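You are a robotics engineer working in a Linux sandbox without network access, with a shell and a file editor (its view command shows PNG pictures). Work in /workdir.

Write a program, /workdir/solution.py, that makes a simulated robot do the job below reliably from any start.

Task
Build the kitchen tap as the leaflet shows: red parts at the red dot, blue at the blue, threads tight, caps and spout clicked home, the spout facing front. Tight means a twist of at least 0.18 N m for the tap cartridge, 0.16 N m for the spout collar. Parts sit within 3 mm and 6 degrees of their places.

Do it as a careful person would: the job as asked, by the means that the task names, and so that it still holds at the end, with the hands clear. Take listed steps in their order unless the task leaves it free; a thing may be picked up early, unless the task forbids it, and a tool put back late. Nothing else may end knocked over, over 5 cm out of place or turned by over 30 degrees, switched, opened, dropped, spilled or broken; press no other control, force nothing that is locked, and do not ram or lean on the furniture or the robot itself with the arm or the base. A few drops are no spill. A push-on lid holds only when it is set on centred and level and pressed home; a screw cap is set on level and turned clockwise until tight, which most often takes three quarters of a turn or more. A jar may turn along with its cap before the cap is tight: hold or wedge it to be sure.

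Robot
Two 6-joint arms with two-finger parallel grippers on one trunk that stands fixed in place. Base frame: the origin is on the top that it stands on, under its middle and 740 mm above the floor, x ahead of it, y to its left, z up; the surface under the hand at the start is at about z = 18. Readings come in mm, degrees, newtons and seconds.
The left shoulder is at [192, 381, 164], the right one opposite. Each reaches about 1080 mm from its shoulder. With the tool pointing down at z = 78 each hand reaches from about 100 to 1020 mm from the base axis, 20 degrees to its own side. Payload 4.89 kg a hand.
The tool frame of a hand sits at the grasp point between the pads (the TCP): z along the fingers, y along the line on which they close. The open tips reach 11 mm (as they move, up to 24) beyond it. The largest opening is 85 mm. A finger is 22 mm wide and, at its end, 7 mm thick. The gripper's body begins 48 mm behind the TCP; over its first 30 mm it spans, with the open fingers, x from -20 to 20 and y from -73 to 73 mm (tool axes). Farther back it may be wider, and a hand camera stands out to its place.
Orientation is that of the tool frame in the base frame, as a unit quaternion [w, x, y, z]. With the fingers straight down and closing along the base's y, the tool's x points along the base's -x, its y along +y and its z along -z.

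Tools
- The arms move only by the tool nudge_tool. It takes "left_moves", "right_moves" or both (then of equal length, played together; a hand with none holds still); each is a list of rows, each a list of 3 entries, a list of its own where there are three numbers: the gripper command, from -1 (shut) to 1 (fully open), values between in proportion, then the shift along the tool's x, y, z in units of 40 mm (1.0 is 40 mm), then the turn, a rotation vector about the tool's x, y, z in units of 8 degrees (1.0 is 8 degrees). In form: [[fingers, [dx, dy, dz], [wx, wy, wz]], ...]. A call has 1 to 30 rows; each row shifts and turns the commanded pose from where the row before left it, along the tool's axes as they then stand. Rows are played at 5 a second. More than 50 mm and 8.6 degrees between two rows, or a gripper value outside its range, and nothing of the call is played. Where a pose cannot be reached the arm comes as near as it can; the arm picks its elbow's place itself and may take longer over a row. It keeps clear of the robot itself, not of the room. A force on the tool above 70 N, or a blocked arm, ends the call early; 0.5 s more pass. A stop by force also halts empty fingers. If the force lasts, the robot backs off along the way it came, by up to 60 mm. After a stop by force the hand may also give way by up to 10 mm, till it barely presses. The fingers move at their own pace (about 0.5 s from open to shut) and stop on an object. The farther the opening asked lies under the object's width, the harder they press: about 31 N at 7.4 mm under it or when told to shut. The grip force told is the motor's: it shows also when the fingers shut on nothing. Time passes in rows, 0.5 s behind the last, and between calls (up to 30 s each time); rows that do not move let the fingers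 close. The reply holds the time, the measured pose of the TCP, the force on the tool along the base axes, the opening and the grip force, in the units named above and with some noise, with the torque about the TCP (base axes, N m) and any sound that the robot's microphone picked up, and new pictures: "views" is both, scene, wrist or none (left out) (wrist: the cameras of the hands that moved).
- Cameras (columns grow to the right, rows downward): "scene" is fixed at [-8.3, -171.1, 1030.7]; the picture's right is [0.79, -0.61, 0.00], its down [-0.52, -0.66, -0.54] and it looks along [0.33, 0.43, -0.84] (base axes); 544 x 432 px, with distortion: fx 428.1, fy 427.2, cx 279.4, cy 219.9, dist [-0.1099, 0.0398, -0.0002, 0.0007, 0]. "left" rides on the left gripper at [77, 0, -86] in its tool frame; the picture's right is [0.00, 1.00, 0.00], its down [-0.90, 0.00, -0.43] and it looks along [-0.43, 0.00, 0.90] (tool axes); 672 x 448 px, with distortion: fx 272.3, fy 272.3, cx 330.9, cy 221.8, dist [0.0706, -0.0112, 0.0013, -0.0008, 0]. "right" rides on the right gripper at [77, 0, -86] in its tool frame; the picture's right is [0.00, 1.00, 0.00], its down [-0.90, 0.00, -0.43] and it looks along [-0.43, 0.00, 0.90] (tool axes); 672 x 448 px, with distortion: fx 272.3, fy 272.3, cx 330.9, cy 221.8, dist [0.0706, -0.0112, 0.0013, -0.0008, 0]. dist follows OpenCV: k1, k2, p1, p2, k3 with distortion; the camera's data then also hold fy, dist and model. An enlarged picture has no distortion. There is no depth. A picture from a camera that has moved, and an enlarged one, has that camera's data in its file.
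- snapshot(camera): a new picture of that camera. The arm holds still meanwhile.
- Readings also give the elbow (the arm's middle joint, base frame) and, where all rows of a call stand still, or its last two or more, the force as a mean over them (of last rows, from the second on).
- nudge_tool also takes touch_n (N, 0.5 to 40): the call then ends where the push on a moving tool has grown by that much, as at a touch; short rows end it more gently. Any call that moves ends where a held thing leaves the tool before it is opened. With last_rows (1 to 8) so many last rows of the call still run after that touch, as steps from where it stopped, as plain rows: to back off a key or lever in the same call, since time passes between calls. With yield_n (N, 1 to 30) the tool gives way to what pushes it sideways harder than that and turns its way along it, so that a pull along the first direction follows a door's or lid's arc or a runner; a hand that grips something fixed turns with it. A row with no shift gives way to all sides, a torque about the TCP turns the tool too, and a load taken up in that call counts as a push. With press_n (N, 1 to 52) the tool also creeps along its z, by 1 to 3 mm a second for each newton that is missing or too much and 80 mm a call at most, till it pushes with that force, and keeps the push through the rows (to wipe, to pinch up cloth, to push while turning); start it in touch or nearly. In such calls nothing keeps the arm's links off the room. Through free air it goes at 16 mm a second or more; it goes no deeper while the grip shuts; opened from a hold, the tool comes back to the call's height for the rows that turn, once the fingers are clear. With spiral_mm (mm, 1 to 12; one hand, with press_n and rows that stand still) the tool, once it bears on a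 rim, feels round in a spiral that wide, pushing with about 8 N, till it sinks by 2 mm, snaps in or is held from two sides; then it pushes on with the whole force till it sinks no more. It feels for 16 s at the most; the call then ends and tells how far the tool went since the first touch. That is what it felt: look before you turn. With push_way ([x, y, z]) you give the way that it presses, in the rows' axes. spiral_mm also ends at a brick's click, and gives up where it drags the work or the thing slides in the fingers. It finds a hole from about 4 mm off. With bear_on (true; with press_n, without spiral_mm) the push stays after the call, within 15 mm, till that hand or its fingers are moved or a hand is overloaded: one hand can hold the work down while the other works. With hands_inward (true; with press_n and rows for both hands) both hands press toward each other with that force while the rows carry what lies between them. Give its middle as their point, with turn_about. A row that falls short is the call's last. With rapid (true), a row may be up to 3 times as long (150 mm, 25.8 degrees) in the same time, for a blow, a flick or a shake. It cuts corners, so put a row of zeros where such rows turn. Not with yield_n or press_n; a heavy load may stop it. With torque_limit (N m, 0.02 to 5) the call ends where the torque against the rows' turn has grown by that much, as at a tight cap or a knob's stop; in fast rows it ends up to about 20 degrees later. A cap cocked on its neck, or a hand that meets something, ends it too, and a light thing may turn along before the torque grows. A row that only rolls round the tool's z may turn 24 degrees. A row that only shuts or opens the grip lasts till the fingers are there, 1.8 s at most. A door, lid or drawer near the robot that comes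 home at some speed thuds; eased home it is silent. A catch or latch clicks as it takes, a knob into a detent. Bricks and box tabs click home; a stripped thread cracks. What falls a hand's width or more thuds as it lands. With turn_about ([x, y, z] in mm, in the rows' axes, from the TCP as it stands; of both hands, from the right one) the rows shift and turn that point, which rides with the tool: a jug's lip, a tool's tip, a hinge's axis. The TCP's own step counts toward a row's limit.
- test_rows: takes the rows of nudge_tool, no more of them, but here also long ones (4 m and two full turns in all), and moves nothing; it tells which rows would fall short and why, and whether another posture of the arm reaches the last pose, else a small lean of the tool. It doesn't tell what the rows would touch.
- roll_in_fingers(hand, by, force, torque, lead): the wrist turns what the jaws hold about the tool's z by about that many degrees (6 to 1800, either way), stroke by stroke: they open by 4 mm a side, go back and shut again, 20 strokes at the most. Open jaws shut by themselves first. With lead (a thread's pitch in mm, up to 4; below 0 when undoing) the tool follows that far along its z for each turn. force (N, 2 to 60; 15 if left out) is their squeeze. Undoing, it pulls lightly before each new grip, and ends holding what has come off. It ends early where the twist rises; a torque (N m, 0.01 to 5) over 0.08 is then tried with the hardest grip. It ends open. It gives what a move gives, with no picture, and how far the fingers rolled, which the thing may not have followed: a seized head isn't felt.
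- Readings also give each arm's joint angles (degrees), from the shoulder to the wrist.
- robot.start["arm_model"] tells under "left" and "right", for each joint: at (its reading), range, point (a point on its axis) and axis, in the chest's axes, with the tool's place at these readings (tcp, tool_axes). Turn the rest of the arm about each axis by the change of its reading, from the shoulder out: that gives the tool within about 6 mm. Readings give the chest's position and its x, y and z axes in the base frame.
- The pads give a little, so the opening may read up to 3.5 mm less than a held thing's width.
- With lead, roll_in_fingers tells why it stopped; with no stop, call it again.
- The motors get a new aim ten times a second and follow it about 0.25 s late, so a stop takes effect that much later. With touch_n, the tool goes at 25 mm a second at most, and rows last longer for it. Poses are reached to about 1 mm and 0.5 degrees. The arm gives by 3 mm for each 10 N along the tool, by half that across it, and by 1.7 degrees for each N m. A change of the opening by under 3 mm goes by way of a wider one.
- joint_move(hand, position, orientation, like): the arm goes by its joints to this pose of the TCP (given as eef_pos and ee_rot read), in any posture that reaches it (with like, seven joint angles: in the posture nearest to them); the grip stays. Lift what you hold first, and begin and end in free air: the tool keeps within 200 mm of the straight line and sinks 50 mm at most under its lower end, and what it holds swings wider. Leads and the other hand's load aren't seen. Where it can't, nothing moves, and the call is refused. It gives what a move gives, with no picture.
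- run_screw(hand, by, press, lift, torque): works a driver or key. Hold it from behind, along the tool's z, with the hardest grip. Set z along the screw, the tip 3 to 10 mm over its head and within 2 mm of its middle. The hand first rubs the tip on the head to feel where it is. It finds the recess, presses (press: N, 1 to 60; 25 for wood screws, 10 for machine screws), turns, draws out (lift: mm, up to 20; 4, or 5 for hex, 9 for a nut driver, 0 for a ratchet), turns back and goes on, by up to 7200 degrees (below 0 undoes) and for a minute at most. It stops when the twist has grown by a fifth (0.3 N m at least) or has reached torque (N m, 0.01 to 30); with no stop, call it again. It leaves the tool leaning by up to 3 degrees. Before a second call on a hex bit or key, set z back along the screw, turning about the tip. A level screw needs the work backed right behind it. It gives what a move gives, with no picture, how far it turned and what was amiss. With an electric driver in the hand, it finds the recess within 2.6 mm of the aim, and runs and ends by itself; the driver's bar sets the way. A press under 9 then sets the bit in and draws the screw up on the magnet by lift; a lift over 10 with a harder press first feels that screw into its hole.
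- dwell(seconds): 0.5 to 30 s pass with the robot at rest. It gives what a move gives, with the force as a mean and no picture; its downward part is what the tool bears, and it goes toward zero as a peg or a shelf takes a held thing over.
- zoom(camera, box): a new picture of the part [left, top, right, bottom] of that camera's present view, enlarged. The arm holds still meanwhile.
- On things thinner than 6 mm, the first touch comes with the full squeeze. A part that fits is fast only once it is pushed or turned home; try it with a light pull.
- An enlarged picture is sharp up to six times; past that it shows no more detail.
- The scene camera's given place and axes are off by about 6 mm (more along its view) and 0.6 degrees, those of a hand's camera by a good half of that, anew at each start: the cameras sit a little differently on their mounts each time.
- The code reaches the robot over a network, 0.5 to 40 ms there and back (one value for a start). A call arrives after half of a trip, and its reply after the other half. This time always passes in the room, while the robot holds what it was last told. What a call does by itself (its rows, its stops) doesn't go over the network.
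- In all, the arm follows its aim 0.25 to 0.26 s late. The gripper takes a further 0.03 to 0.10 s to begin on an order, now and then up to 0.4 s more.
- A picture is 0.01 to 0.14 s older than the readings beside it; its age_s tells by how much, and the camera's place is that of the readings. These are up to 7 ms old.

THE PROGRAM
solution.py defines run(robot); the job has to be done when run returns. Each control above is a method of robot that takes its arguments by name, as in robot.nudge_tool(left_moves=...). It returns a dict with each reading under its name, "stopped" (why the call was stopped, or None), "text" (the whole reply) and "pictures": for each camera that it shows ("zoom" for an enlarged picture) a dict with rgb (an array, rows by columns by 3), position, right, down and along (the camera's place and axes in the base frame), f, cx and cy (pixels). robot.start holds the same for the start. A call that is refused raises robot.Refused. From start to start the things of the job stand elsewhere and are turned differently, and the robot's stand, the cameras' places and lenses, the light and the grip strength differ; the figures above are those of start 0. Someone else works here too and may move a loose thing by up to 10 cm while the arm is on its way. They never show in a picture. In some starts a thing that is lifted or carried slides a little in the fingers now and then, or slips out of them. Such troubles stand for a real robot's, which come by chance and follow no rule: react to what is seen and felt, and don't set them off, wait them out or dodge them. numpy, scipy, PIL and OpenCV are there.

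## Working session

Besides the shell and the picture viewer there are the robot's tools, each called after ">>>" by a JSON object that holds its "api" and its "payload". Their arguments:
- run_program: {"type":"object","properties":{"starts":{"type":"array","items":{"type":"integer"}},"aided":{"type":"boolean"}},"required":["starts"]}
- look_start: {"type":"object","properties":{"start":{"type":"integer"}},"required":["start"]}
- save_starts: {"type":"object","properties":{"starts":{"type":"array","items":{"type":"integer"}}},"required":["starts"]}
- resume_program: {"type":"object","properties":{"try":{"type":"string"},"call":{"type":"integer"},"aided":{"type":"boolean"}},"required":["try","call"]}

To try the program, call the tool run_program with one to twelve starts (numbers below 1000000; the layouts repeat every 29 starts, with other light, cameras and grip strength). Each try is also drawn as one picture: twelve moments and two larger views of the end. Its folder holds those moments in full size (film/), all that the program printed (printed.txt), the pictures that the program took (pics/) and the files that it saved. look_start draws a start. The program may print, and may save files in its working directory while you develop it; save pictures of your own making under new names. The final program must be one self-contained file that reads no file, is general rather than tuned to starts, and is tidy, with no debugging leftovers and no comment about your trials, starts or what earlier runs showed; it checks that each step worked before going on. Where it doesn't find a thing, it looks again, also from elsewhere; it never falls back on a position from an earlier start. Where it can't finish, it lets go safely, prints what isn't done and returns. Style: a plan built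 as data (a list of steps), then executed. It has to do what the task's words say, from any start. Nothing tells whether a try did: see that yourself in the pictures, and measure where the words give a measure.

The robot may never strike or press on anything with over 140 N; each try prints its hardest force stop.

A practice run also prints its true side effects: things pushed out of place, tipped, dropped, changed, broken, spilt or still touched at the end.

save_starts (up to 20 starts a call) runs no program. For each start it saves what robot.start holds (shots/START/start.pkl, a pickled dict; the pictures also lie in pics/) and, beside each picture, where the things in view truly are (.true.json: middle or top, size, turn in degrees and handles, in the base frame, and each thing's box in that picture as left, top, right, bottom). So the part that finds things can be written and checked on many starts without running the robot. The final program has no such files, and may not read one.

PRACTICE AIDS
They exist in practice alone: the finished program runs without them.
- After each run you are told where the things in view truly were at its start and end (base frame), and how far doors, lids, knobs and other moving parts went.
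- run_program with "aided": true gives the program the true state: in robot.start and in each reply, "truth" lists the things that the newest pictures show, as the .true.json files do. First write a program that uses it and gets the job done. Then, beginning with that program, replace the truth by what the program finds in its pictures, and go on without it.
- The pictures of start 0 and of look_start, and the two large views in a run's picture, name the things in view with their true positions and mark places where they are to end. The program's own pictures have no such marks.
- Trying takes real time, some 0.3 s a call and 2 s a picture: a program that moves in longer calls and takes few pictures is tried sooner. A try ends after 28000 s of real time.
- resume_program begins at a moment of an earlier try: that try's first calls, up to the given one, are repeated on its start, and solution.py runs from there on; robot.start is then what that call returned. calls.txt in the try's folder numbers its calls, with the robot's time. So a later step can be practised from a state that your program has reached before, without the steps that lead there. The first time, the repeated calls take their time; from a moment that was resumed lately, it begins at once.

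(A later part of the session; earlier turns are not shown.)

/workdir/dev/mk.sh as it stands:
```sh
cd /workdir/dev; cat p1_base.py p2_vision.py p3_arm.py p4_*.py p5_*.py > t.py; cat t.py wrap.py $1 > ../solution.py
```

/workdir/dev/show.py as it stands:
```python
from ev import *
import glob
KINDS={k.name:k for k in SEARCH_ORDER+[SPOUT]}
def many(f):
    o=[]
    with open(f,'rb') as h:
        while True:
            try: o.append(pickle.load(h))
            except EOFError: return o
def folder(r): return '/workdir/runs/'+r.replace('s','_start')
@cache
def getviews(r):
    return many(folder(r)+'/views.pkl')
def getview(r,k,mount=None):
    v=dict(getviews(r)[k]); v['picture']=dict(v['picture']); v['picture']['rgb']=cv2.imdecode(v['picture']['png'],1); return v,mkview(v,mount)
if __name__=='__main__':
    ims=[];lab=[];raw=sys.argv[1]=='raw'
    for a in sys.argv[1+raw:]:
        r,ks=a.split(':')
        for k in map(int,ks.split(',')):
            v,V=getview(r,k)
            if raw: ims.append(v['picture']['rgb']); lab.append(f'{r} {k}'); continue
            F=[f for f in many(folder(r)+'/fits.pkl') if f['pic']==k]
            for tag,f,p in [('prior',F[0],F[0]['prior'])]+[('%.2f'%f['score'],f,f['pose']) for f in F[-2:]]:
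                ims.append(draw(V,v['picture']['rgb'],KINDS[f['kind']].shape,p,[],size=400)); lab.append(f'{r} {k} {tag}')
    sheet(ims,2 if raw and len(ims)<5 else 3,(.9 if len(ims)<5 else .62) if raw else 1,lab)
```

```bash
cd /workdir/runs; awk '$1>=82 && $1<=88' 020_start12/trace.txt | cut -c1-150; awk '$1>=184 && $1<=190' 020_start12/trace.txt | cut -c1-150;  awk '($1>=48 && $1<=53)||($1>=124 && $1<=127)' 020_start18/trace.txt | cut -c1-150; grep measure 020_start12/log.txt | head -5;  grep measure 020_start18/log.txt | head -9; cd ../dev; OMP_NUM_THREADS=1 python3 show.py raw 020s12:23 020s18:15,35,24
```

```text
82 171.5 joint_move {} [291.0,422.3,118.9] [-0.8,-0.1,-0.6] [0.01,-0.01,-0.01] 45.1 0.1 [-32.3,-36.5,0.0,147.2,106.6,92.9,-32.0] []
83 172.5 dwell {'seconds': 0.5} [291.1,422.3,119.2] [0.0,0.5,-0.1] [-0.01,-0.02,-0.03] 45.1 0.0 [-32.3,-36.5,0.0,147.2,106.6,92.9,-32.0] []
84 175.8 nudge_tool {'left_moves': 12, 'touch_n': 8} [284.8,422.1,55.1] [0.2,-0.5,0.8] [-0.01,0.01,0.01] 45.1 0.0 [-33.2,-29.8,0.0,155.6,121.8,93.0,-3
85 176.6 joint_move {} [284.8,421.9,49.4] [-0.5,-0.5,-1.3] [-0.01,0.0,0.01] 45.1 0.1 [-33.2,-28.7,0.0,156.3,123.5,93.0,-32.9] []
86 177.6 dwell {'seconds': 0.5} [284.8,421.9,49.5] [0.5,0.5,-0.8] [-0.01,-0.02,0.01] 45.1 0.1 [-33.2,-28.8,0.0,156.3,123.5,93.0,-32.9] []
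87 178.5 nudge_tool {'left_moves': 1} [285.1,422.2,51.8] [-1.9,-2.1,8.1] [-0.08,0.04,0.0] 29.6 2.8 [-33.3,-29.0,0.0,155.9,122.6,92.8,-33.1] []
88 179.9 nudge_tool {'left_moves': 4, 'touch_n': 20} [285.0,421.8,68.3] [1.2,-0.6,0.0] [0.0,0.0,0.0] 28.5 0.0 [-33.3,-32.1,0.0,154.0,117.7,92.8,-33.0]
184 420.2 joint_move {} [253.6,109.9,119.0] [0.3,-0.3,-0.2] [-0.01,0.02,-0.03] 45.3 0.1 [36.5,-11.5,0.0,135.6,124.1,90.0,6.6] []
185 421.2 dwell {'seconds': 0.5} [253.6,109.9,119.0] [0.2,-1.4,-1.3] [0.0,0.01,0.02] 45.3 0.0 [36.5,-11.5,0.0,135.6,124.1,90.0,6.6] []
186 424.6 nudge_tool {'left_moves': 12, 'touch_n': 8} [254.0,109.9,53.1] [0.1,-0.2,0.4] [0.0,-0.01,-0.03] 45.3 0.0 [36.5,-2.7,0.0,141.1,138.5,90.0,6.6
187 425.3 joint_move {} [253.7,109.7,48.5] [0.0,-0.1,-0.1] [0.0,0.03,-0.02] 45.3 0.1 [36.5,-1.9,0.0,141.4,139.6,90.0,6.6] []
188 426.3 dwell {'seconds': 0.5} [253.7,109.7,48.7] [-0.3,-0.3,0.8] [0.0,-0.01,-0.01] 45.3 0.1 [36.5,-2.0,0.0,141.4,139.6,90.0,6.6] []
189 427.2 nudge_tool {'left_moves': 1} [253.9,109.8,49.4] [-0.4,1.1,0.9] [-0.01,0.0,-0.03] 32.0 9.2 [36.5,-2.0,0.0,141.4,139.4,90.0,6.6] []
190 428.6 nudge_tool {'left_moves': 4, 'touch_n': 20} [253.5,108.9,66.5] [0.1,0.0,0.5] [-0.01,0.03,0.0] 32.0 9.5 [36.7,-4.7,0.0,140.0,135.4,90.0,6.7] 
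48 103.5 joint_move {} [250.0,375.2,126.9] [-0.1,0.3,1.0] [0.0,-0.01,-0.04] 45.1 0.1 [-11.4,-35.4,0.0,145.2,99.2,102.5,-73.0] []
49 104.5 dwell {'seconds': 0.5} [250.1,375.2,127.0] [0.0,0.9,-0.6] [-0.02,-0.01,0.03] 45.1 0.0 [-11.3,-35.4,0.0,145.2,99.2,102.5,-72.9] []
50 107.9 nudge_tool {'left_moves': 12, 'touch_n': 8} [236.3,386.9,63.0] [0.0,0.1,0.2] [0.03,-0.02,-0.01] 45.1 0.1 [-15.3,-32.6,0.0,154.9,112.7,103.3,-
51 108.6 joint_move {} [234.2,386.9,60.1] [-0.1,1.1,-0.1] [-0.01,-0.02,0.0] 45.1 0.2 [-15.5,-32.6,0.0,155.5,113.2,103.3,-77.1] []
52 109.6 dwell {'seconds': 0.5} [234.2,386.9,60.1] [-0.5,-0.2,-0.2] [-0.03,-0.02,0.0] 45.1 0.1 [-15.5,-32.6,0.0,155.5,113.3,103.3,-77.1] []
53 110.5 nudge_tool {'left_moves': 1} [236.1,387.1,61.3] [4.6,0.0,0.8] [0.02,-0.09,-0.03] 26.9 2.2 [-15.5,-32.7,0.0,155.4,113.4,103.3,-77.1] []
124 264.3 nudge_tool {'left_moves': 12, 'touch_n': 8} [272.0,344.5,53.4] [0.5,-0.8,0.3] [-0.01,-0.01,0.01] 45.0 0.0 [-13.6,-29.4,0.0,155.7,121.8,92.5,
125 265.1 joint_move {} [271.7,344.3,49.7] [-0.2,0.4,1.0] [-0.01,-0.02,-0.01] 45.0 0.1 [-13.6,-28.6,0.0,156.1,122.9,92.5,-28.4] []
126 266.1 dwell {'seconds': 0.5} [271.8,344.3,49.9] [-0.1,-0.2,-0.3] [0.04,0.0,0.02] 45.0 0.0 [-13.6,-28.6,0.0,156.1,122.9,92.5,-28.4] []
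127 267.0 nudge_tool {'left_moves': 1} [272.7,344.2,52.5] [-1.5,-0.5,6.7] [-0.07,0.05,-0.01] 28.1 1.0 [-13.8,-29.1,0.0,155.8,122.2,92.4,-28.6] []
37 65 p12 measure washer 0.91 [233.1,434.91,37.65] 3.89 35.00
41 81 p13 measure washer 0.90 [233.1,434.93,36.44] 0.21 35.00
77 146 p22 measure washer 0.91 [282.61,421.9,27.46] 179.38 26.00
80 164 p23 measure washer 0.88 [282.69,421.82,27.61] 0.22 26.00
116 231 p33 measure washer 0.92 [282.94,422.02,27.3] 179.78 26.00
37 71 p12 measure washer 0.92 [233.14,384.73,37.69] 3.80 35.00
40 81 p13 measure washer 0.92 [233.12,384.9,37.11] 2.32 35.00
43 87 p14 measure washer 0.93 [233.05,384.72,37.8] 4.38 35.00
46 96 p15 measure washer 0.93 [233.05,384.78,38.36] 6.56 35.00
78 161 p24 measure washer 0.90 [230.91,382.85,37.12] 164.05 None
81 173 p25 measure washer 0.86 [230.91,382.81,37.12] 16.05 None
117 239 p34 measure washer 0.90 [270.13,344.85,27.77] 179.42 26.00
120 254 p35 measure washer 0.89 [270.11,344.69,27.83] 0.49 26.00
153 319 p44 measure washer 0.91 [269.54,344.26,27.67] 179.60 26.00
```

View /workdir/dev/v.png

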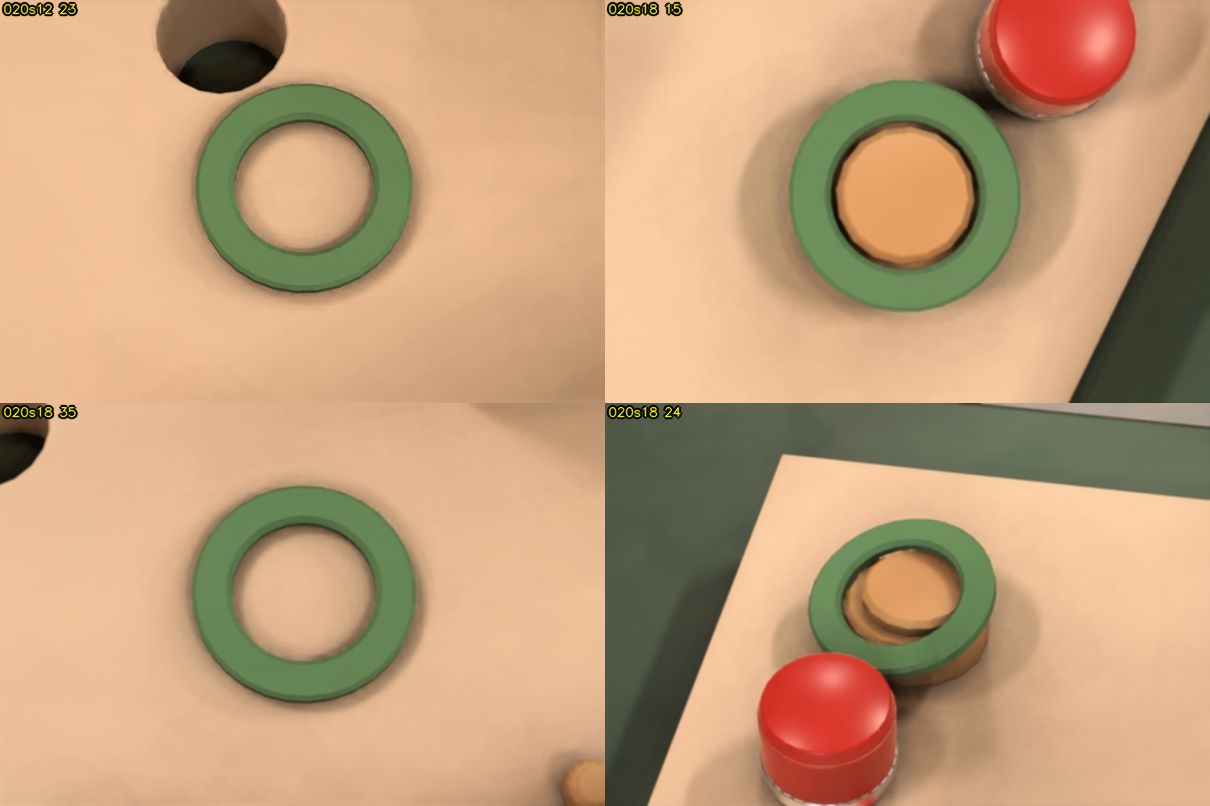

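```bash
cd /workdir/dev; sh mk.sh; wc -l p*.py; cat p1_base.py
```

```text
  414 p1_base.py
  260 p2_vision.py
  309 p3_arm.py
  314 p4_parts.py
  581 p5_task.py
   20 prof.py
 1898 total
"""Build the kitchen tap from its loose parts, in the order of the leaflet.

Lengths are in mm, angles in degrees, and poses are 4 x 4 matrices. A part's frame lies in the
middle of its underside, with z up along its axis. Parts are found by matching the edges and
colours of their known shapes to the pictures of the hand cameras.
"""
import re
from collections import Counter, namedtuple
from contextlib import suppress
from dataclasses import dataclass
from functools import cache
from itertools import chain, islice, product, tee

import cv2
import numpy as np
from scipy.optimize import least_squares
from scipy.spatial.transform import Rotation
from scipy.special import softmax


class Trouble(Exception):
    """An action did not work as planned."""


# ---------------------------------------------------------------------------------------------
# Poses
# ---------------------------------------------------------------------------------------------

norm = np.linalg.norm
inverse = np.linalg.inv
UP = np.array([0.0, 0.0, 1.0])
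DOWN = np.diag([-1.0, 1.0, -1.0, 1.0])


def pose_of(place=(0, 0, 0), axes=np.eye(3)):
    pose = np.eye(4)
    pose[:3, :3], pose[:3, 3] = axes[:3, :3], place
    return pose


def shift(x=0.0, y=0.0, z=0.0):
    return pose_of((x, y, z))


def turn(x=0.0, y=0.0, z=0.0):
    return pose_of(axes=cv2.Rodrigues(np.radians([x, y, z]))[0])


def origin(pose):
    return pose[:3, 3]


def carry(pose, points):
    return np.asarray(points, float) @ pose[:3, :3].T + origin(pose)


def unit(vectors):
    return vectors / (norm(vectors, axis=-1, keepdims=True) + 1e-12)


def angle_between(a, b):
    return np.degrees(np.arccos(np.clip(unit(a) @ unit(b), -1, 1)))


def heading(vector):
    return np.degrees(np.arctan2(vector[1], vector[0]))


def wrapped(angle, period=360):
    return (angle + period / 2) % period - period / 2


def tilt_of(pose):
    return angle_between(pose[:3, 2], UP)


def alike(pose, other, distance):
    """Whether two poses are turned much the same way and lie within this distance."""
    change = pose - other
    return abs(change[:3, :3]).max() < 0.1 and norm(origin(change)) < distance


def turn_vector(pose):
    return Rotation.from_matrix(pose[:3, :3]).as_rotvec(degrees=True)


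# ---------------------------------------------------------------------------------------------
# Solids, for keeping clear of things
# ---------------------------------------------------------------------------------------------

Solid = namedtuple("Solid", "pose half round")


def box(xs, ys, zs):
    spans = np.array([xs, ys, zs], float)
    return Solid(pose_of(spans.mean(1)), np.ptp(spans, axis=1) / 2, False)


def along(start, end):
    """A pose at start whose z points to end."""
    z = unit(np.subtract(end, start, dtype=float))
    x = unit(np.cross([0, 1, 0] if abs(z[1]) < 0.9 else [1, 0, 0], z))
    return pose_of(start, np.column_stack([x, np.cross(z, x), z]))


def rod(start, end, radius):
    half = norm(np.subtract(end, start)) / 2
    return Solid(along(start, end) @ shift(z=half), np.array([radius, radius, half]), True)


def post(radius, low, high, x=0.0, y=0.0):
    return rod((x, y, low), (x, y, high), radius)


def placed(pose, solids):
    return [solid._replace(pose=pose @ solid.pose) for solid in solids]


class Obstacles:
    """Signed distances to a set of solids."""

    def __init__(self, solids):
        self.to_local = inverse([solid.pose for solid in solids])[:, :3]
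        self.half = np.array([solid.half for solid in solids])[..., None]
        self.round = np.array([solid.round for solid in solids])

    def distances(self, points, which=slice(None)):
        """The distance of each point from each solid, one row for a solid."""
        local = np.abs(self.to_local[which] @ np.vstack([points.T, np.ones(len(points))]))
        is_round = self.round[which]
        local[is_round, 0] = np.hypot(local[is_round, 0], local[is_round, 1])
        local[is_round, 1] = 0
        local -= self.half[which]
        return norm(np.maximum(local, 0), axis=1) + np.minimum(local.max(1), 0)

    def gap(self, balls, enough=30.0):
        """The least distance of these balls (x, y, z, radius) from the solids, up to enough."""
        middle = balls[:, :3].mean(0, keepdims=True)
        reach = (norm(balls[:, :3] - middle, axis=1) + balls[:, 3]).max() + enough
        near = self.distances(middle)[:, 0] < reach
        if not near.any():
            return enough
        return min(enough, (self.distances(balls[:, :3], near) - balls[:, 3]).min())

    def hide(self, points, eye):
        """Which of these points have a solid between them and the eye."""
        middle = points.mean(0)
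        depths = np.geomspace(1, norm(eye - middle), 60)
        line = middle + np.outer(depths, unit(eye - middle))
        near = self.distances(line) < norm(points - middle, axis=1).max()
        rays = points[:, None] + unit(eye - points)[:, None] * depths[near.any(0), None]
        inside = (self.distances(rays.reshape(-1, 3), near.any(1)) < -0.8).any(0)
        return inside.reshape(rays.shape[:2]).any(1)


def as_balls(points, radius=0.0):
    return np.column_stack([points, np.full(len(points), radius)])


def carry_balls(pose, balls):
    return np.column_stack([carry(pose, balls[:, :3]), balls[:, 3]])


# ---------------------------------------------------------------------------------------------
# Shapes, for recognising things
# ---------------------------------------------------------------------------------------------

TINTS = {  # the logarithms of red over green and of blue over green
    "red": (0.85, -0.2), "blue": (-0.35, 0.45), "green": (-0.3, -0.37), "brass": (0.24, -0.66),
    "chrome": (0.06, -0.09), "board": (0.16, -0.21), "block": (0.31, -0.41), "mat": (-0.2, -0.17)}
COLOURS = list(TINTS)


def half_planes(radius, spacing):
    """Matrices that take (radius, height) to points spread round the z axis."""
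    angles = np.linspace(0, 2 * np.pi, max(12, int(2 * np.pi * radius / spacing)), endpoint=False)
    return np.array([[[np.cos(angle), np.sin(angle), 0], UP] for angle in angles])


def spaced(start, end, count):
    return start + np.outer((np.arange(count) + 0.5) / max(count, 1), end - start)


class Lathe:
    """A body of revolution. Its profile (radius, height) runs up the outside."""

    GRAIN = 0.125

    def __init__(self, profile, colour, pose=np.eye(4), creases=True, outline=True):
        self.profile = np.array(profile, float)
        self.colour, self.outline = COLOURS.index(colour), outline
        self.pose, self.to_local = pose, inverse(pose)
        runs = unit(np.diff(self.profile, axis=0))
        self.normals = np.column_stack([runs[:, 1], -runs[:, 0]])
        self.sharp = ((runs[1:] * runs[:-1]).sum(1) < np.cos(np.radians(32))) & creases
        corners = self.profile
        if norm(corners[0] - corners[-1]) > 0:
            corners = np.vstack([corners, [0, corners[-1, 1]], [0, corners[0, 1]]])
        self.low = np.array([0, corners[:, 1].min() - 1])
        cells = np.round((corners - self.low) / self.GRAIN).astype(np.int32)
        section = cv2.fillPoly(np.zeros(cells.max(0)[::-1] + 8, np.uint8), [cells], 1)
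        self.section = cv2.erode(section, np.ones((5, 5))) > 0

    def contains(self, points):
        local = carry(self.to_local, points)
        rows = ((local[..., 2] - self.low[1]) / self.GRAIN).astype(int)
        columns = (np.hypot(local[..., 0], local[..., 1]) / self.GRAIN).astype(int)
        height, width = self.section.shape
        return self.section[rows.clip(0, height - 1), columns.clip(0, width - 1)]

    @cache
    def rims(self, spacing):
        """Points round each corner of the profile, their tangents, both normals, and if sharp."""
        rims = []
        for k, corner in enumerate(self.profile[1:-1]):
            planes = half_planes(corner[0], spacing)
            rims.append((corner @ planes, np.cross(UP, planes[:, 0]), self.normals[k] @ planes,
                         self.normals[k + 1] @ planes, np.full(len(planes), self.sharp[k])))
        return [np.concatenate(column) for column in zip(*rims)]

    @cache
    def skin(self, spacing):
        """Points spread over the outer surface, and their normals."""
        rings = [(np.zeros((0, 3)), np.zeros((0, 3)))]
        for start, end, normal in zip(self.profile, self.profile[1:], self.normals):
            if norm(end - start) > 2.5 and normal[0] > -0.5:
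                for point in spaced(start, end, np.ceil(norm(end - start) / spacing)):
                    planes = half_planes(point[0], spacing)
                    rings.append((point @ planes, normal @ planes))
        return [np.concatenate(column) for column in zip(*rings)]

    def edges(self, eye, spacing):
        """Points and tangents of the creases and the outline, as seen from eye."""
        eye = carry(self.to_local, eye)
        points, tangents = [np.zeros((0, 3))], [np.zeros((0, 3))]
        if len(self.sharp):
            rim, runs, *normals, sharp = self.rims(spacing)
            below, above = ((normal * (eye - rim)).sum(1) > 0 for normal in normals)
            shown = np.where(sharp, below | above, below ^ above)
            points, tangents = [rim[shown]], [runs[shown]]
        for start, end, (out, up) in zip(self.profile, self.profile[1:], self.normals):
            lean, scale = out * start[0] - up * (eye[2] - start[1]), out * np.hypot(*eye[:2])
            if abs(lean) < abs(scale):
                steps = spaced(start, end, round(norm(end - start) / spacing))
                for side in (-1, 1):
                    angle = np.arctan2(eye[1], eye[0]) + side * np.arccos(lean / scale)
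                    plane = np.array([[np.cos(angle), np.sin(angle), 0], UP])
                    points.append(steps @ plane)
                    tangents.append((0 * steps + [-up, out]) @ plane)
        return carry(self.pose, np.vstack(points)), np.vstack(tangents) @ self.pose[:3, :3].T

    def faces(self, eye, spacing):
        """Points of the surface that is turned towards eye."""
        points, normals = self.skin(spacing)
        facing = (normals * unit(carry(self.to_local, eye) - points)).sum(1)
        return carry(self.pose, points[facing > 0.45])


class Shape:
    """A thing made of bodies of revolution, with simple solids that enclose it."""

    def __init__(self, lathes, solids, period=0):
        self.lathes, self.solids = lathes, solids
        self.colours = {lathe.colour for lathe in lathes if np.ptp(lathe.profile[:, 1]) > 2.5}
        self.period = period  # the least turn about z that leaves it unchanged; 0 if it is round
        rims = [carry(solid.pose, solid.half[1:] * [1, end] @ half_planes(solid.half[1], 6))
                for solid in solids for end in (-1, 1)]
        self.hull = np.vstack(rims)
        self.middle = (self.hull.min(0) + self.hull.max(0)) / 2
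        self.radius = norm(self.hull - self.middle, axis=1).max()
        self.leeway = max(2.0, self.radius / 30)  # how far off the edges of a rough match may be
        self.spread = np.repeat([1.25 * self.leeway, min(10, 500 / self.radius)], 3)

    def set_down(self, pose, floor):
        return shift(z=floor - carry(pose, self.hull)[:, 2].min()) @ pose

    def centred(self, place, axes):
        """The pose with these axes that has the shape's middle at the place."""
        return pose_of(place, axes) @ shift(*-self.middle)

    def in_sight(self, points, eye):
        depths = np.r_[0.7, 1.3, np.arange(2, 14, 1.0), np.linspace(14, 2 * self.radius, 24)]
        rays = points[:, None] + unit(eye - points)[:, None] * depths[:, None]
        return ~np.any([lathe.contains(rays).any(1) for lathe in self.lathes], axis=0)

    def edges(self, eye, spacing):
        found = [lathe.edges(eye, spacing) for lathe in self.lathes if lathe.outline]
        points, tangents = (np.vstack(column) for column in zip(*found))
        shown = self.in_sight(points, eye)
        return points[shown], tangents[shown]

    def faces(self, eye, spacing):
        found = [lathe.faces(eye, spacing) for lathe in self.lathes]
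        colours = np.repeat([lathe.colour for lathe in self.lathes], [len(f) for f in found])
        points = np.vstack(found)
        shown = self.in_sight(points, eye)
        return points[shown], colours[shown]


def washer_shape():
    profile = [(15.4, 0), (15.9, 0.5), (15.9, 2.5), (15.4, 3), (11, 3), (10.2, 2.2), (10.2, 0.8),
               (11, 0), (15.4, 0)]
    return Shape([Lathe(profile, "green")], [post(16, 0, 3)])


def cartridge_shape(colour):
    lathes = [Lathe([(0, 0), (8, 0), (9.6, 1.6), (9.6, 12.3), (0, 12.3)], colour),
              Lathe([(9.7, 12.3), (9.7, 19.6)], "brass"),
              Lathe([(9.7, 19.6), (14.8, 19.6), (14.8, 21.6), (12.4, 21.6)], "brass"),
              Lathe([(12.4, 21.6), (12.4, 32.6)], "brass", outline=False),
              Lathe([(0, 32.6), (11.3, 32.6), (11.3, 41.1), (9.8, 42.6), (3.9, 42.6)], colour),
              Lathe([(3.9, 42.6), (3.9, 74.1), (2.4, 75.6), (0, 75.6)], "brass")]
    return Shape(lathes, [post(10, 0, 20), post(15, 20, 22), post(13.5, 22, 33),
                          post(11.5, 33, 43), post(4, 43, 76)])


def shroud_shape():
    profile = [(16.5, 0), (19.5, 0), (19.5, 17), (18.7, 20.5), (17.1, 23.2), (13.7, 25.7),
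               (10, 26.6), (5.4, 26.6), (4.5, 25.7), (4.5, 23), (16.5, 22.4), (16.5, 0)]
    return Shape([Lathe(profile, "chrome")], [post(19.5, 0, 21), post(17, 21, 26.4)])


def handle_shape():
    hub = [(4.6, 0), (10.5, 0), (10.5, 15.2), (9.8, 16), (4.7, 16), (4.6, 0)]
    spoke = [(4.5, 10.5), (4, 19), (6.1, 23), (6.1, 26), (3.5, 29), (0, 29)]
    ends = [(29, 0, 9), (0, 29, 9), (-29, 0, 9), (0, -29, 9)]
    spokes = [Lathe(spoke, "chrome", along((0, 0, 9), end), creases=False) for end in ends]
    solids = [solid for lathe in spokes
              for solid in placed(lathe.pose, [post(4.5, 10, 21), post(6, 21, 28.5)])]
    return Shape([Lathe(hub, "chrome")] + spokes, [post(10.5, 0, 16)] + solids, period=90)


def cap_shape(colour):
    button = [(0, 2.5), (10.3, 2.5), (10.3, 11.9), (9.8, 11.9), (9.8, 15), (5.5, 16.5), (0, 17)]
    lathes = [Lathe([(0, 0), (10.3, 0), (10.3, 2.5)], "chrome"), Lathe(button, colour)]
    return Shape(lathes, [post(10.4, 0, 15), post(6, 15, 17)])


def collar_shape():
    profile = [(17, 0), (21.4, 0), (21.4, 17.2), (20.7, 18), (11.2, 18), (9.6, 16.5), (9.6, 14.5),
               (17, 14.5), (17, 0)]
    return Shape([Lathe(profile, "chrome")], [post(21.5, 0, 18)])


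ARCH_HEIGHT, ARCH_RADIUS, PLUG_LENGTH = 126.0, 60.0, 34.0


def on_arch(angle):
    """The pose on the spout's centre line this far round its bend, with z along the tube."""
    return shift(ARCH_RADIUS, 0, ARCH_HEIGHT) @ turn(y=angle) @ shift(-ARCH_RADIUS)


def spout_shape():
    """The spout's frame lies under the bead above its plug, with x towards the outlet."""
    outlet = 2 * ARCH_RADIUS
    line = [(0, 0, 10), (0, 0, 48), (0, 0, 86)]
    line += [origin(on_arch(angle)) for angle in range(0, 181, 15)] + [(outlet, 0, 119)]
    pieces = list(zip(line, line[1:]))
    lathes = [Lathe([(10.2, 0), (10.2, norm(np.subtract(b, a)))], "chrome", along(a, b))
              for a, b in pieces]
    lathes += [Lathe([(0, 0), (13.7, 0), (13.7, 2), (11.1, 9), (0, 9)], "chrome"),
               Lathe([(0, 102.7), (12.2, 102.7), (12.2, 119), (0, 119)], "chrome", shift(outlet))]
    solids = [rod(a, b, 11.5) for a, b in pieces]
    solids += [post(9.2, -PLUG_LENGTH, 0), post(14, 0, 10), post(13, 100, 119, outlet)]
    return Shape(lathes, solids, period=360)


# ---------------------------------------------------------------------------------------------
# The work station, in the tap's frame: on the bench under the middle port, x to the back
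# ---------------------------------------------------------------------------------------------

BOARD_HALF, BOARD_TOP = np.array([150.0, 240.0]), 26.0
PORT_OFFSET, DOT_OFFSET, DOT_RADIUS, DOT_TOP = 85.0, 41.0, 11.0, 56.0
PORT_TOP, THREAD_TOP = 101.6, 108.0
WASHER_PEGS, WASHER_PEG_TOP = [(-115, 195), (-115, -195)], 35.0
SMALL_PEGS = [(-115, 125), (-115, -45), (-115, -125), (110, 195)]
BOARD_HOLES = [(-40, 195), (-40, -195)]
SPOUT_HOLDER = np.array([109.0, -209.0, 38.0])


def dot_shape(colour):
    profile = [(DOT_RADIUS, -0.1), (DOT_RADIUS, 0), (0, 0)]
    return Shape([Lathe(profile, colour)], [post(DOT_RADIUS, -0.1, 0)])


def thread_shape():
    profile = [(15.6, -0.1), (15.6, 0), (10.9, 0), (9.55, -1.7), (9.55, -3), (15.6, -0.1)]
    return Shape([Lathe(profile, "brass")], [post(15.6, -3, 0)])


LANDMARKS = [(dot_shape("red"), (-DOT_OFFSET, PORT_OFFSET, DOT_TOP)),
             (dot_shape("blue"), (-DOT_OFFSET, -PORT_OFFSET, DOT_TOP)),
             (thread_shape(), (0, 0, THREAD_TOP))]

BENCH = [box((-2000, 2000), (-2000, 2000), (-100, 0))]
BOARD = [box((-150, 150), (-240, 240), (0, BOARD_TOP))]
WASHER_SEATS = [post(12.5, BOARD_TOP, WASHER_PEG_TOP, *peg) for peg in WASHER_PEGS]
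PEGS = ([post(9.5, BOARD_TOP, 38, *peg) for peg in WASHER_PEGS]
        + [post(3.7, BOARD_TOP, 33, *peg) for peg in SMALL_PEGS])
HOLDER = [post(20, BOARD_TOP, SPOUT_HOLDER[2], *SPOUT_HOLDER[:2])]
BLOCK = [box((-55, 55), (-125, 125), (BOARD_TOP, DOT_TOP))]
DECK = [box((-27, 27), (-113, 113), (DOT_TOP, 77))]
SIDE_PORTS = [post(21, 77, PORT_TOP, 0, side * PORT_OFFSET) for side in (-1, 1)]
MIDDLE_PORT = [post(22, 77, 94), post(16.7, 94, THREAD_TOP)]
BOLTS = [post(6, DOT_TOP, 63, x, y) for x in (-43, 43) for y in (-111, 111)]
LEAFLET = placed(shift(155) @ turn(y=24), [box((0, 300), (-1000, 300), (-50, 310))])
RACK = [box((-150, 150), (-900, -300), (0, 18))]
ON_RACK = ([box((-150, 150), (-900, -380), (18, 60))]
           + [post(21, 18, 103, x, -335) for x in (-115, -40, 35, 110)])
SUPPORTS = BENCH + RACK + BOARD + WASHER_SEATS + BLOCK + DECK
UPRIGHTS = HOLDER + SIDE_PORTS + MIDDLE_PORT + BOLTS + LEAFLET + ON_RACK
FIXTURES = SUPPORTS + UPRIGHTS + PEGS
FLOORS = np.array([solid.pose[2, 3] + solid.half[2] for solid in SUPPORTS])
USUAL_FLOORS = FLOORS[FLOORS < DOT_TOP]
```

```bash
cd /workdir/dev; cat p4_parts.py
```

```text
# ---------------------------------------------------------------------------------------------
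# The parts, and what is known of the work station
# ---------------------------------------------------------------------------------------------

ALL_ROUND, CROSSWISE, DIAGONAL = range(0, 360, 15), range(0, 360, 90), range(45, 360, 90)

Thread = namedtuple("Thread", "pitch torque")


def tilted(tilts, step=30, rolls=(0,)):
    """Turns that tilt z by these angles towards all sides, about a step apart."""
    return [turn(z=yaw) @ turn(y=tilt) @ turn(z=roll) for tilt in tilts for roll in rolls
            for yaw in np.linspace(0, 360, 2 + int(359 / step * np.sin(np.radians(tilt))))[:-1]]


UPRIGHT, TOPPLED = tilted([0]), tilted([40, 140, 180], 45) + tilted([90], 20)


@dataclass(frozen=True, eq=False)
class Band:
    """A stretch of a part, between two heights, on which the pads may close."""
    width: float
    low: float
    high: float
    tips: float = None  # how low the finger tips may be; without it the band is not for fitting
    yaws: range = ALL_ROUND  # how the hand may be turned about the part
    lean: float = 100  # how far it may lean from the part's axis
    x: float = 0  # the band's distance from the part's axis
    squeeze: float = 8  # how much narrower than the band the fingers are asked to close
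    bite: float = 4  # how far from the pads' edges the band should be
    graze: float = 0  # how much closer than usual the tips may come to what is under the part


@dataclass(frozen=True, eq=False)
class Kind:
    """A kind of part. Its heights on the tap: just clear of it, pushed on, and fully home."""
    name: str
    shape: Shape
    bands: list
    entry: float
    seat: float
    home: float
    rests: list  # how it usually lies
    odd_rests: list  # how else it may lie after a fall
    aside: tuple = (0, 90, 180)  # the tilts with which it may be laid aside
    yaws: range = ALL_ROUND  # how it may be turned on the tap
    ledge: float = PORT_TOP  # the height at which the finger tips would meet the tap
    push: float = 6
    thread: Thread = None
    sure: float = 0.66  # how well it has to match from close by


def cartridge_kind(colour):
    bands = [Band(23, 35, 42, tips=34), Band(8, 52, 62, tips=44.5), Band(30, 20, 22, lean=180)]
    return Kind(f"{colour} cartridge", cartridge_shape(colour), bands, entry=103, seat=90.4,
                home=82.7, rests=tilted([0, 77, 100], 12), odd_rests=tilted([30, 55, 125]),
                aside=(0, 77, 100), thread=Thread(pitch=2, torque=0.26), sure=0.55)


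def cap_kind(colour):
    bands = [Band(20.5, 5, 12, tips=3.5), Band(20.5, 3, 12, lean=180)]
    return Kind(f"{colour} cap", cap_shape(colour), bands, entry=159, seat=146.3, home=146.3,
                rests=UPRIGHT, odd_rests=TOPPLED, ledge=144, push=14)


WASHER = Kind("washer", washer_shape(),
              [Band(31.6, 0.5, 2.5, tips=-2.5, squeeze=5),
               Band(31.6, 1, 3, tips=-0.7, lean=45, squeeze=3.5, bite=2, graze=2.5)],
              entry=104.1, seat=100, home=100, rests=UPRIGHT, odd_rests=tilted([35, 70]),
              aside=(0,), push=3)
SHROUD = Kind("shroud", shroud_shape(), [Band(39, 8, 17, tips=6.5), Band(39, 4, 14, lean=180)],
              entry=159, seat=104, home=104, rests=UPRIGHT, odd_rests=TOPPLED)
HANDLE = Kind("handle", handle_shape(),
              [Band(58, 6, 12, tips=3.5, yaws=CROSSWISE),
               Band(33, 6, 12, tips=3.5, yaws=DIAGONAL, lean=10),
               Band(58, 8, 10, yaws=CROSSWISE, lean=180)],
              entry=159, seat=129.5, home=129.5, rests=tilted([0], rolls=range(0, 90, 10)),
              odd_rests=tilted([35, 70], 45, rolls=(0, 45)), aside=(0, 70, 180), yaws=DIAGONAL)
COLLAR = Kind("collar", collar_shape(), [Band(41.5, 9, 17, tips=7.5), Band(41.5, 4, 14, lean=180)],
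              entry=108, seat=100.3, home=94.3, rests=UPRIGHT, odd_rests=TOPPLED,
              thread=Thread(pitch=1.5, torque=0.24))
SPOUT = Kind("spout", spout_shape(),
             [Band(21, 140, 160, tips=136, yaws=[0], x=6), Band(21, 100, 120, tips=99, yaws=[90, 270])],
             entry=146, seat=112, home=112, rests=[], odd_rests=tilted([90], 8, rolls=(90, 270)),
             yaws=[180], push=16, sure=0.52)
CARTRIDGE = {colour: cartridge_kind(colour) for colour in ("red", "blue")}
CAP = {colour: cap_kind(colour) for colour in ("red", "blue")}
PORTS = {"red": PORT_OFFSET, "blue": -PORT_OFFSET, "middle": 0.0}

# A kind comes before those that could be mistaken for a piece of it.
SEARCH_ORDER = [*CARTRIDGE.values(), COLLAR, HANDLE, WASHER, SHROUD, *CAP.values()]


@dataclass(eq=False)
class Part:
    kind: Kind
    pose: np.ndarray

    @property
    def middle(self):
        return carry(self.pose, self.kind.shape.middle)

    @property
    def hull(self):
        return carry(self.pose, self.kind.shape.hull)

    @property
    def bottom(self):
        return self.hull[:, 2].min()

    @property
    def solids(self):
        return placed(self.pose, self.kind.shape.solids)

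    def surroundings(self, margin):
        """The corners of a space round the part."""
        return self.middle + np.vstack([np.eye(3), -np.eye(3)]) * (self.kind.shape.radius + margin)


def resting(kind, pose, floor):
    """The pose set down on the floor, if there is one; a slight tilt is taken for none."""
    shape, axis = kind.shape, pose[:3, 2]
    if kind is WASHER and axis[2] < 0:  # it is the same from both sides
        axis = -axis
    tilt = angle_between(axis, UP)
    if tilt < 3:
        axes = turn(z=heading(pose[:3, 0]) if shape.period else 0)
    else:
        axes = pose if shape.period else turn(z=heading(axis)) @ turn(y=tilt)
    pose = shape.centred(carry(pose, shape.middle), axes)
    return pose if floor is None else shape.set_down(pose, floor)


# Where a part is to be put: the poses that will do, the length of the way down to them, the height
# at which the finger tips would be stopped, and the port, if it is on the tap.
Target = namedtuple("Target", "seats rise ledge port", defaults=(0, BOARD_TOP, None))
ASIDE = Target(seats=[])


class Station:
    """Where the tap stands, which parts lie loose, and which are on the tap."""

    def __init__(self, tap):
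        self.tap, self.loose, self.built = tap, [], {}

    def on_port(self, port, height):
        return self.tap @ shift(0, PORTS[port], height)

    def target(self, kind, port):
        seats = [self.on_port(port, kind.seat) @ turn(z=yaw) for yaw in kind.yaws]
        return Target(seats, kind.entry - kind.seat, kind.ledge, port)

    def in_holder(self, yaw):
        """The pose of the spout that stands in its holder, where it leans towards its outlet."""
        return shift(*carry(self.tap, SPOUT_HOLDER)) @ turn(z=yaw) @ turn(y=2.3)

    def loose_of(self, kind):
        return [part for part in self.loose if part.kind is kind]

    def forget(self, *kinds):
        self.loose = [part for part in self.loose if part.kind not in kinds]

    def solids(self, without=None, fixtures=FIXTURES):
        parts = [part for part in [*self.loose, *self.built.values()] if part is not without]
        return sum((part.solids for part in parts), placed(self.tap, fixtures) + CAMERA_POLE)

    def may_rest(self, places, floor):
        """At which of these places the middle of a part could be that lies on this floor."""
        x, y, _ = carry(inverse(self.tap), places).T
        over_floor = places * [1, 1, 0] + (floor + 2) * UP
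        borne = abs(Obstacles(placed(self.tap, SUPPORTS)).distances(over_floor).min(0) - 2) < 1.5
        free = Obstacles(self.solids(fixtures=UPRIGHTS)).distances(places).min(0) > 4
        return borne & free & (abs(y) < 480) & (x > -400) & (x < 260)

    def free_spots(self, count):
        """The places on the board that have the most room round them."""
        grid = product(range(-100, 101, 20), range(-200, 201, 20), [BOARD_TOP])
        places = carry(self.tap, list(grid))
        things = Obstacles(self.solids(fixtures=UPRIGHTS + BLOCK + PEGS))
        room = things.distances(places + 20 * UP).min(0)
        for _ in range(count):
            spot = places[np.argmax(room)]
            room = np.minimum(room, norm(places - spot, axis=1) / 3)
            yield spot

    def asides(self, part):
        """Targets at which the part could be laid aside."""
        kind = part.kind
        if kind is SPOUT:
            yield Target([self.in_holder(yaw) for yaw in range(-120, -30, 20)], PLUG_LENGTH)
            return
        for tilt, spot, yaw in product(kind.aside, self.free_spots(3), range(180, 540, 60)):
            if abs(tilt - tilt_of(part.pose)) < 115 and (tilt or yaw == 180):
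                pose = kind.shape.centred(spot, turn(z=yaw) @ turn(y=tilt))
                yield Target([kind.shape.set_down(pose @ turn(z=roll), BOARD_TOP)
                              for roll in ALL_ROUND])


# ---------------------------------------------------------------------------------------------
# Planning how to take a part and how to set it down
# ---------------------------------------------------------------------------------------------

HOVER = 80.0  # how far the hand stands back from a part to look at it
LEAST_GAP, GOOD_GAP = 1.2, 6.0
GRASP_PLAY, LEAST_PLAY, RELEASE_PLAY = 13.0, 7.0, 9.0  # how much wider than a part the fingers open

Hold = namedtuple("Hold", "cost band tool")
Grasp = namedtuple("Grasp", "cost band tool opening target")
Placing = namedtuple("Placing", "cost tool")


def cheapest(*choices):
    return min(choices, key=lambda choice: choice.cost)


def tip_poses(band, lean):
    """Where the middle of the finger tips could be, in the part's frame, with the hand leaning."""
    leaning, side = turn(y=lean) @ DOWN, -1 if lean < 0 else 1
    if band.tips is None:
        return [shift(z=(band.low + band.high) / 2) @ leaning @ shift(x, 0, depth)
                for x in (0, -4, 4, -7, 7) for depth in (3.5, 7)]
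    return [shift(side * overhang, 0, band.tips) @ leaning @ shift(side * PAD_HALF)
            for overhang in (11, 9, 7, 5, 3, 1, -0.5, -2, -3.5, -5, -7)]


def holds(band, leans):
    """Poses of the tool in the part's frame in which the pads cover the band well."""
    line = np.linspace((0, 0, band.low), (0, 0, band.high), 7)
    for tips in chain(*(tip_poses(band, lean) for lean in leans if abs(lean) <= band.lean)):
        x, _, z = carry(inverse(tips), line).T
        cover = np.clip(np.minimum(PAD_HALF - abs(x), -z) / band.bite, 0, 1).mean()
        if cover > 0.6:
            cost = 20 * (1 - cover) + 1.5 * max(0, 7 + z.mean()) + abs(x.mean()) / 2
            yield Hold(cost + 130 / band.width, band,
                       shift(band.x) @ tips @ shift(z=-tip_reach(band.width)))


def lean_cost(tool):
    lean = np.degrees(np.arccos(np.clip(-tool[2, 2], -1, 1)))
    return lean / 10 + (lean / 15) ** 2


class Planner:
    """Weighs poses of the hand among the solids round it; barred poses have been found wanting."""

    def __init__(self, hand, solids, barred):
        self.hand, self.obstacles, self.barred = hand, Obstacles(solids), barred

    def strain(self, tool):
        """A cost that favours an upright hand, an unturned wrist and the hand's present turn."""
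        joints = self.hand.joints_for(tool)
        if joints is None or any(alike(tool, pose, 15) for pose in self.barred):
            return np.inf
        return lean_cost(tool) + abs(joints[5]) / 60 + 2 * (not alike(tool, self.hand.aim, 200))

    def crowding(self, stations):
        """A cost that grows as the hand, in these (pose, opening), comes closer to things."""
        least = GOOD_GAP
        for tool, opening in stations:
            least = min(least, self.hand.gap(tool, hand_balls(opening), self.obstacles))
            if least < LEAST_GAP:
                return np.inf
        return (GOOD_GAP - least) ** 2 / 2 + GOOD_GAP - least

    def placing(self, target, held, width):
        """The best pose of the tool that brings the held part down on the target."""
        tips = list(product((-PAD_HALF, PAD_HALF), (-width / 2, width / 2), [tip_reach(width)]))
        tools = [shift(z=max(0, target.ledge - carry(tool, tips)[:, 2].min())) @ tool
                 for tool in (seat @ inverse(held) for seat in target.seats)]
        best = Placing(np.inf, None)
        for strain, tool in sorted(zip(map(self.strain, tools), tools), key=lambda pair: pair[0]):
            if strain + 1 < best.cost:
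                way = [(shift(z=up) @ tool, round(width + RELEASE_PLAY))
                       for up in np.linspace(3, target.rise + HOVER, 4)]
                best = cheapest(best, Placing(strain + self.crowding(way), tool))
        return best

    def taking(self, tool, band, opening, itself):
        """The cost of coming in to this pose of the tool, closing on the band and lifting."""
        raised = shift(z=band.graze) @ tool
        lift = [(shift(z=up) @ raised, band.width) for up in (0, 30, 60)]
        approach = [(raised @ shift(z=-back), opening) for back in (0, 12, 25, 50, HOVER)]
        cost = self.crowding(lift[:1] + approach + lift[1:])
        if cost == np.inf or itself.gap(carry_balls(tool, hand_balls(opening))) < 0.3:
            return np.inf
        return cost + self.strain(tool) + 6 * band.graze + (band.width + GRASP_PLAY - opening)

    def grasps(self, part, bands, targets):
        """For each target that allows it, the best way to take the part by one of the bands."""
        leans = {side * lean for lean in (5, 15, *range(0, 180, 10), round(tilt_of(part.pose)))
                 for side in (-1, 1)}
        poses = [(hold, part.pose @ turn(z=yaw) @ hold.tool)
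                 for band in bands for hold in holds(band, leans) for yaw in band.yaws]
        options = sorted(((hold.cost + lean_cost(tool), hold, tool, hold.band.width + play)
                          for hold, tool in poses if tool[2, 2] < -0.4
                          for play in (GRASP_PLAY, LEAST_PLAY)), key=lambda option: option[0])
        itself, takings = Obstacles(part.solids), {}
        for target in targets:
            placings, best = {}, Grasp(np.inf, None, None, None, target)
            for k, (least_cost, hold, tool, opening) in enumerate(options):
                if least_cost + placings.get(id(hold), 0) >= best.cost:
                    continue
                if k not in takings:
                    takings[k] = hold.cost + self.taking(tool, hold.band, opening, itself)
                if takings[k] < best.cost:
                    if id(hold) not in placings:
                        placing = self.placing(target, inverse(hold.tool), hold.band.width)
                        placings[id(hold)] = placing.cost
                    cost = takings[k] + placings[id(hold)]
                    best = cheapest(best, Grasp(cost, hold.band, tool, opening, target))
            if best.band:
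                yield best
```

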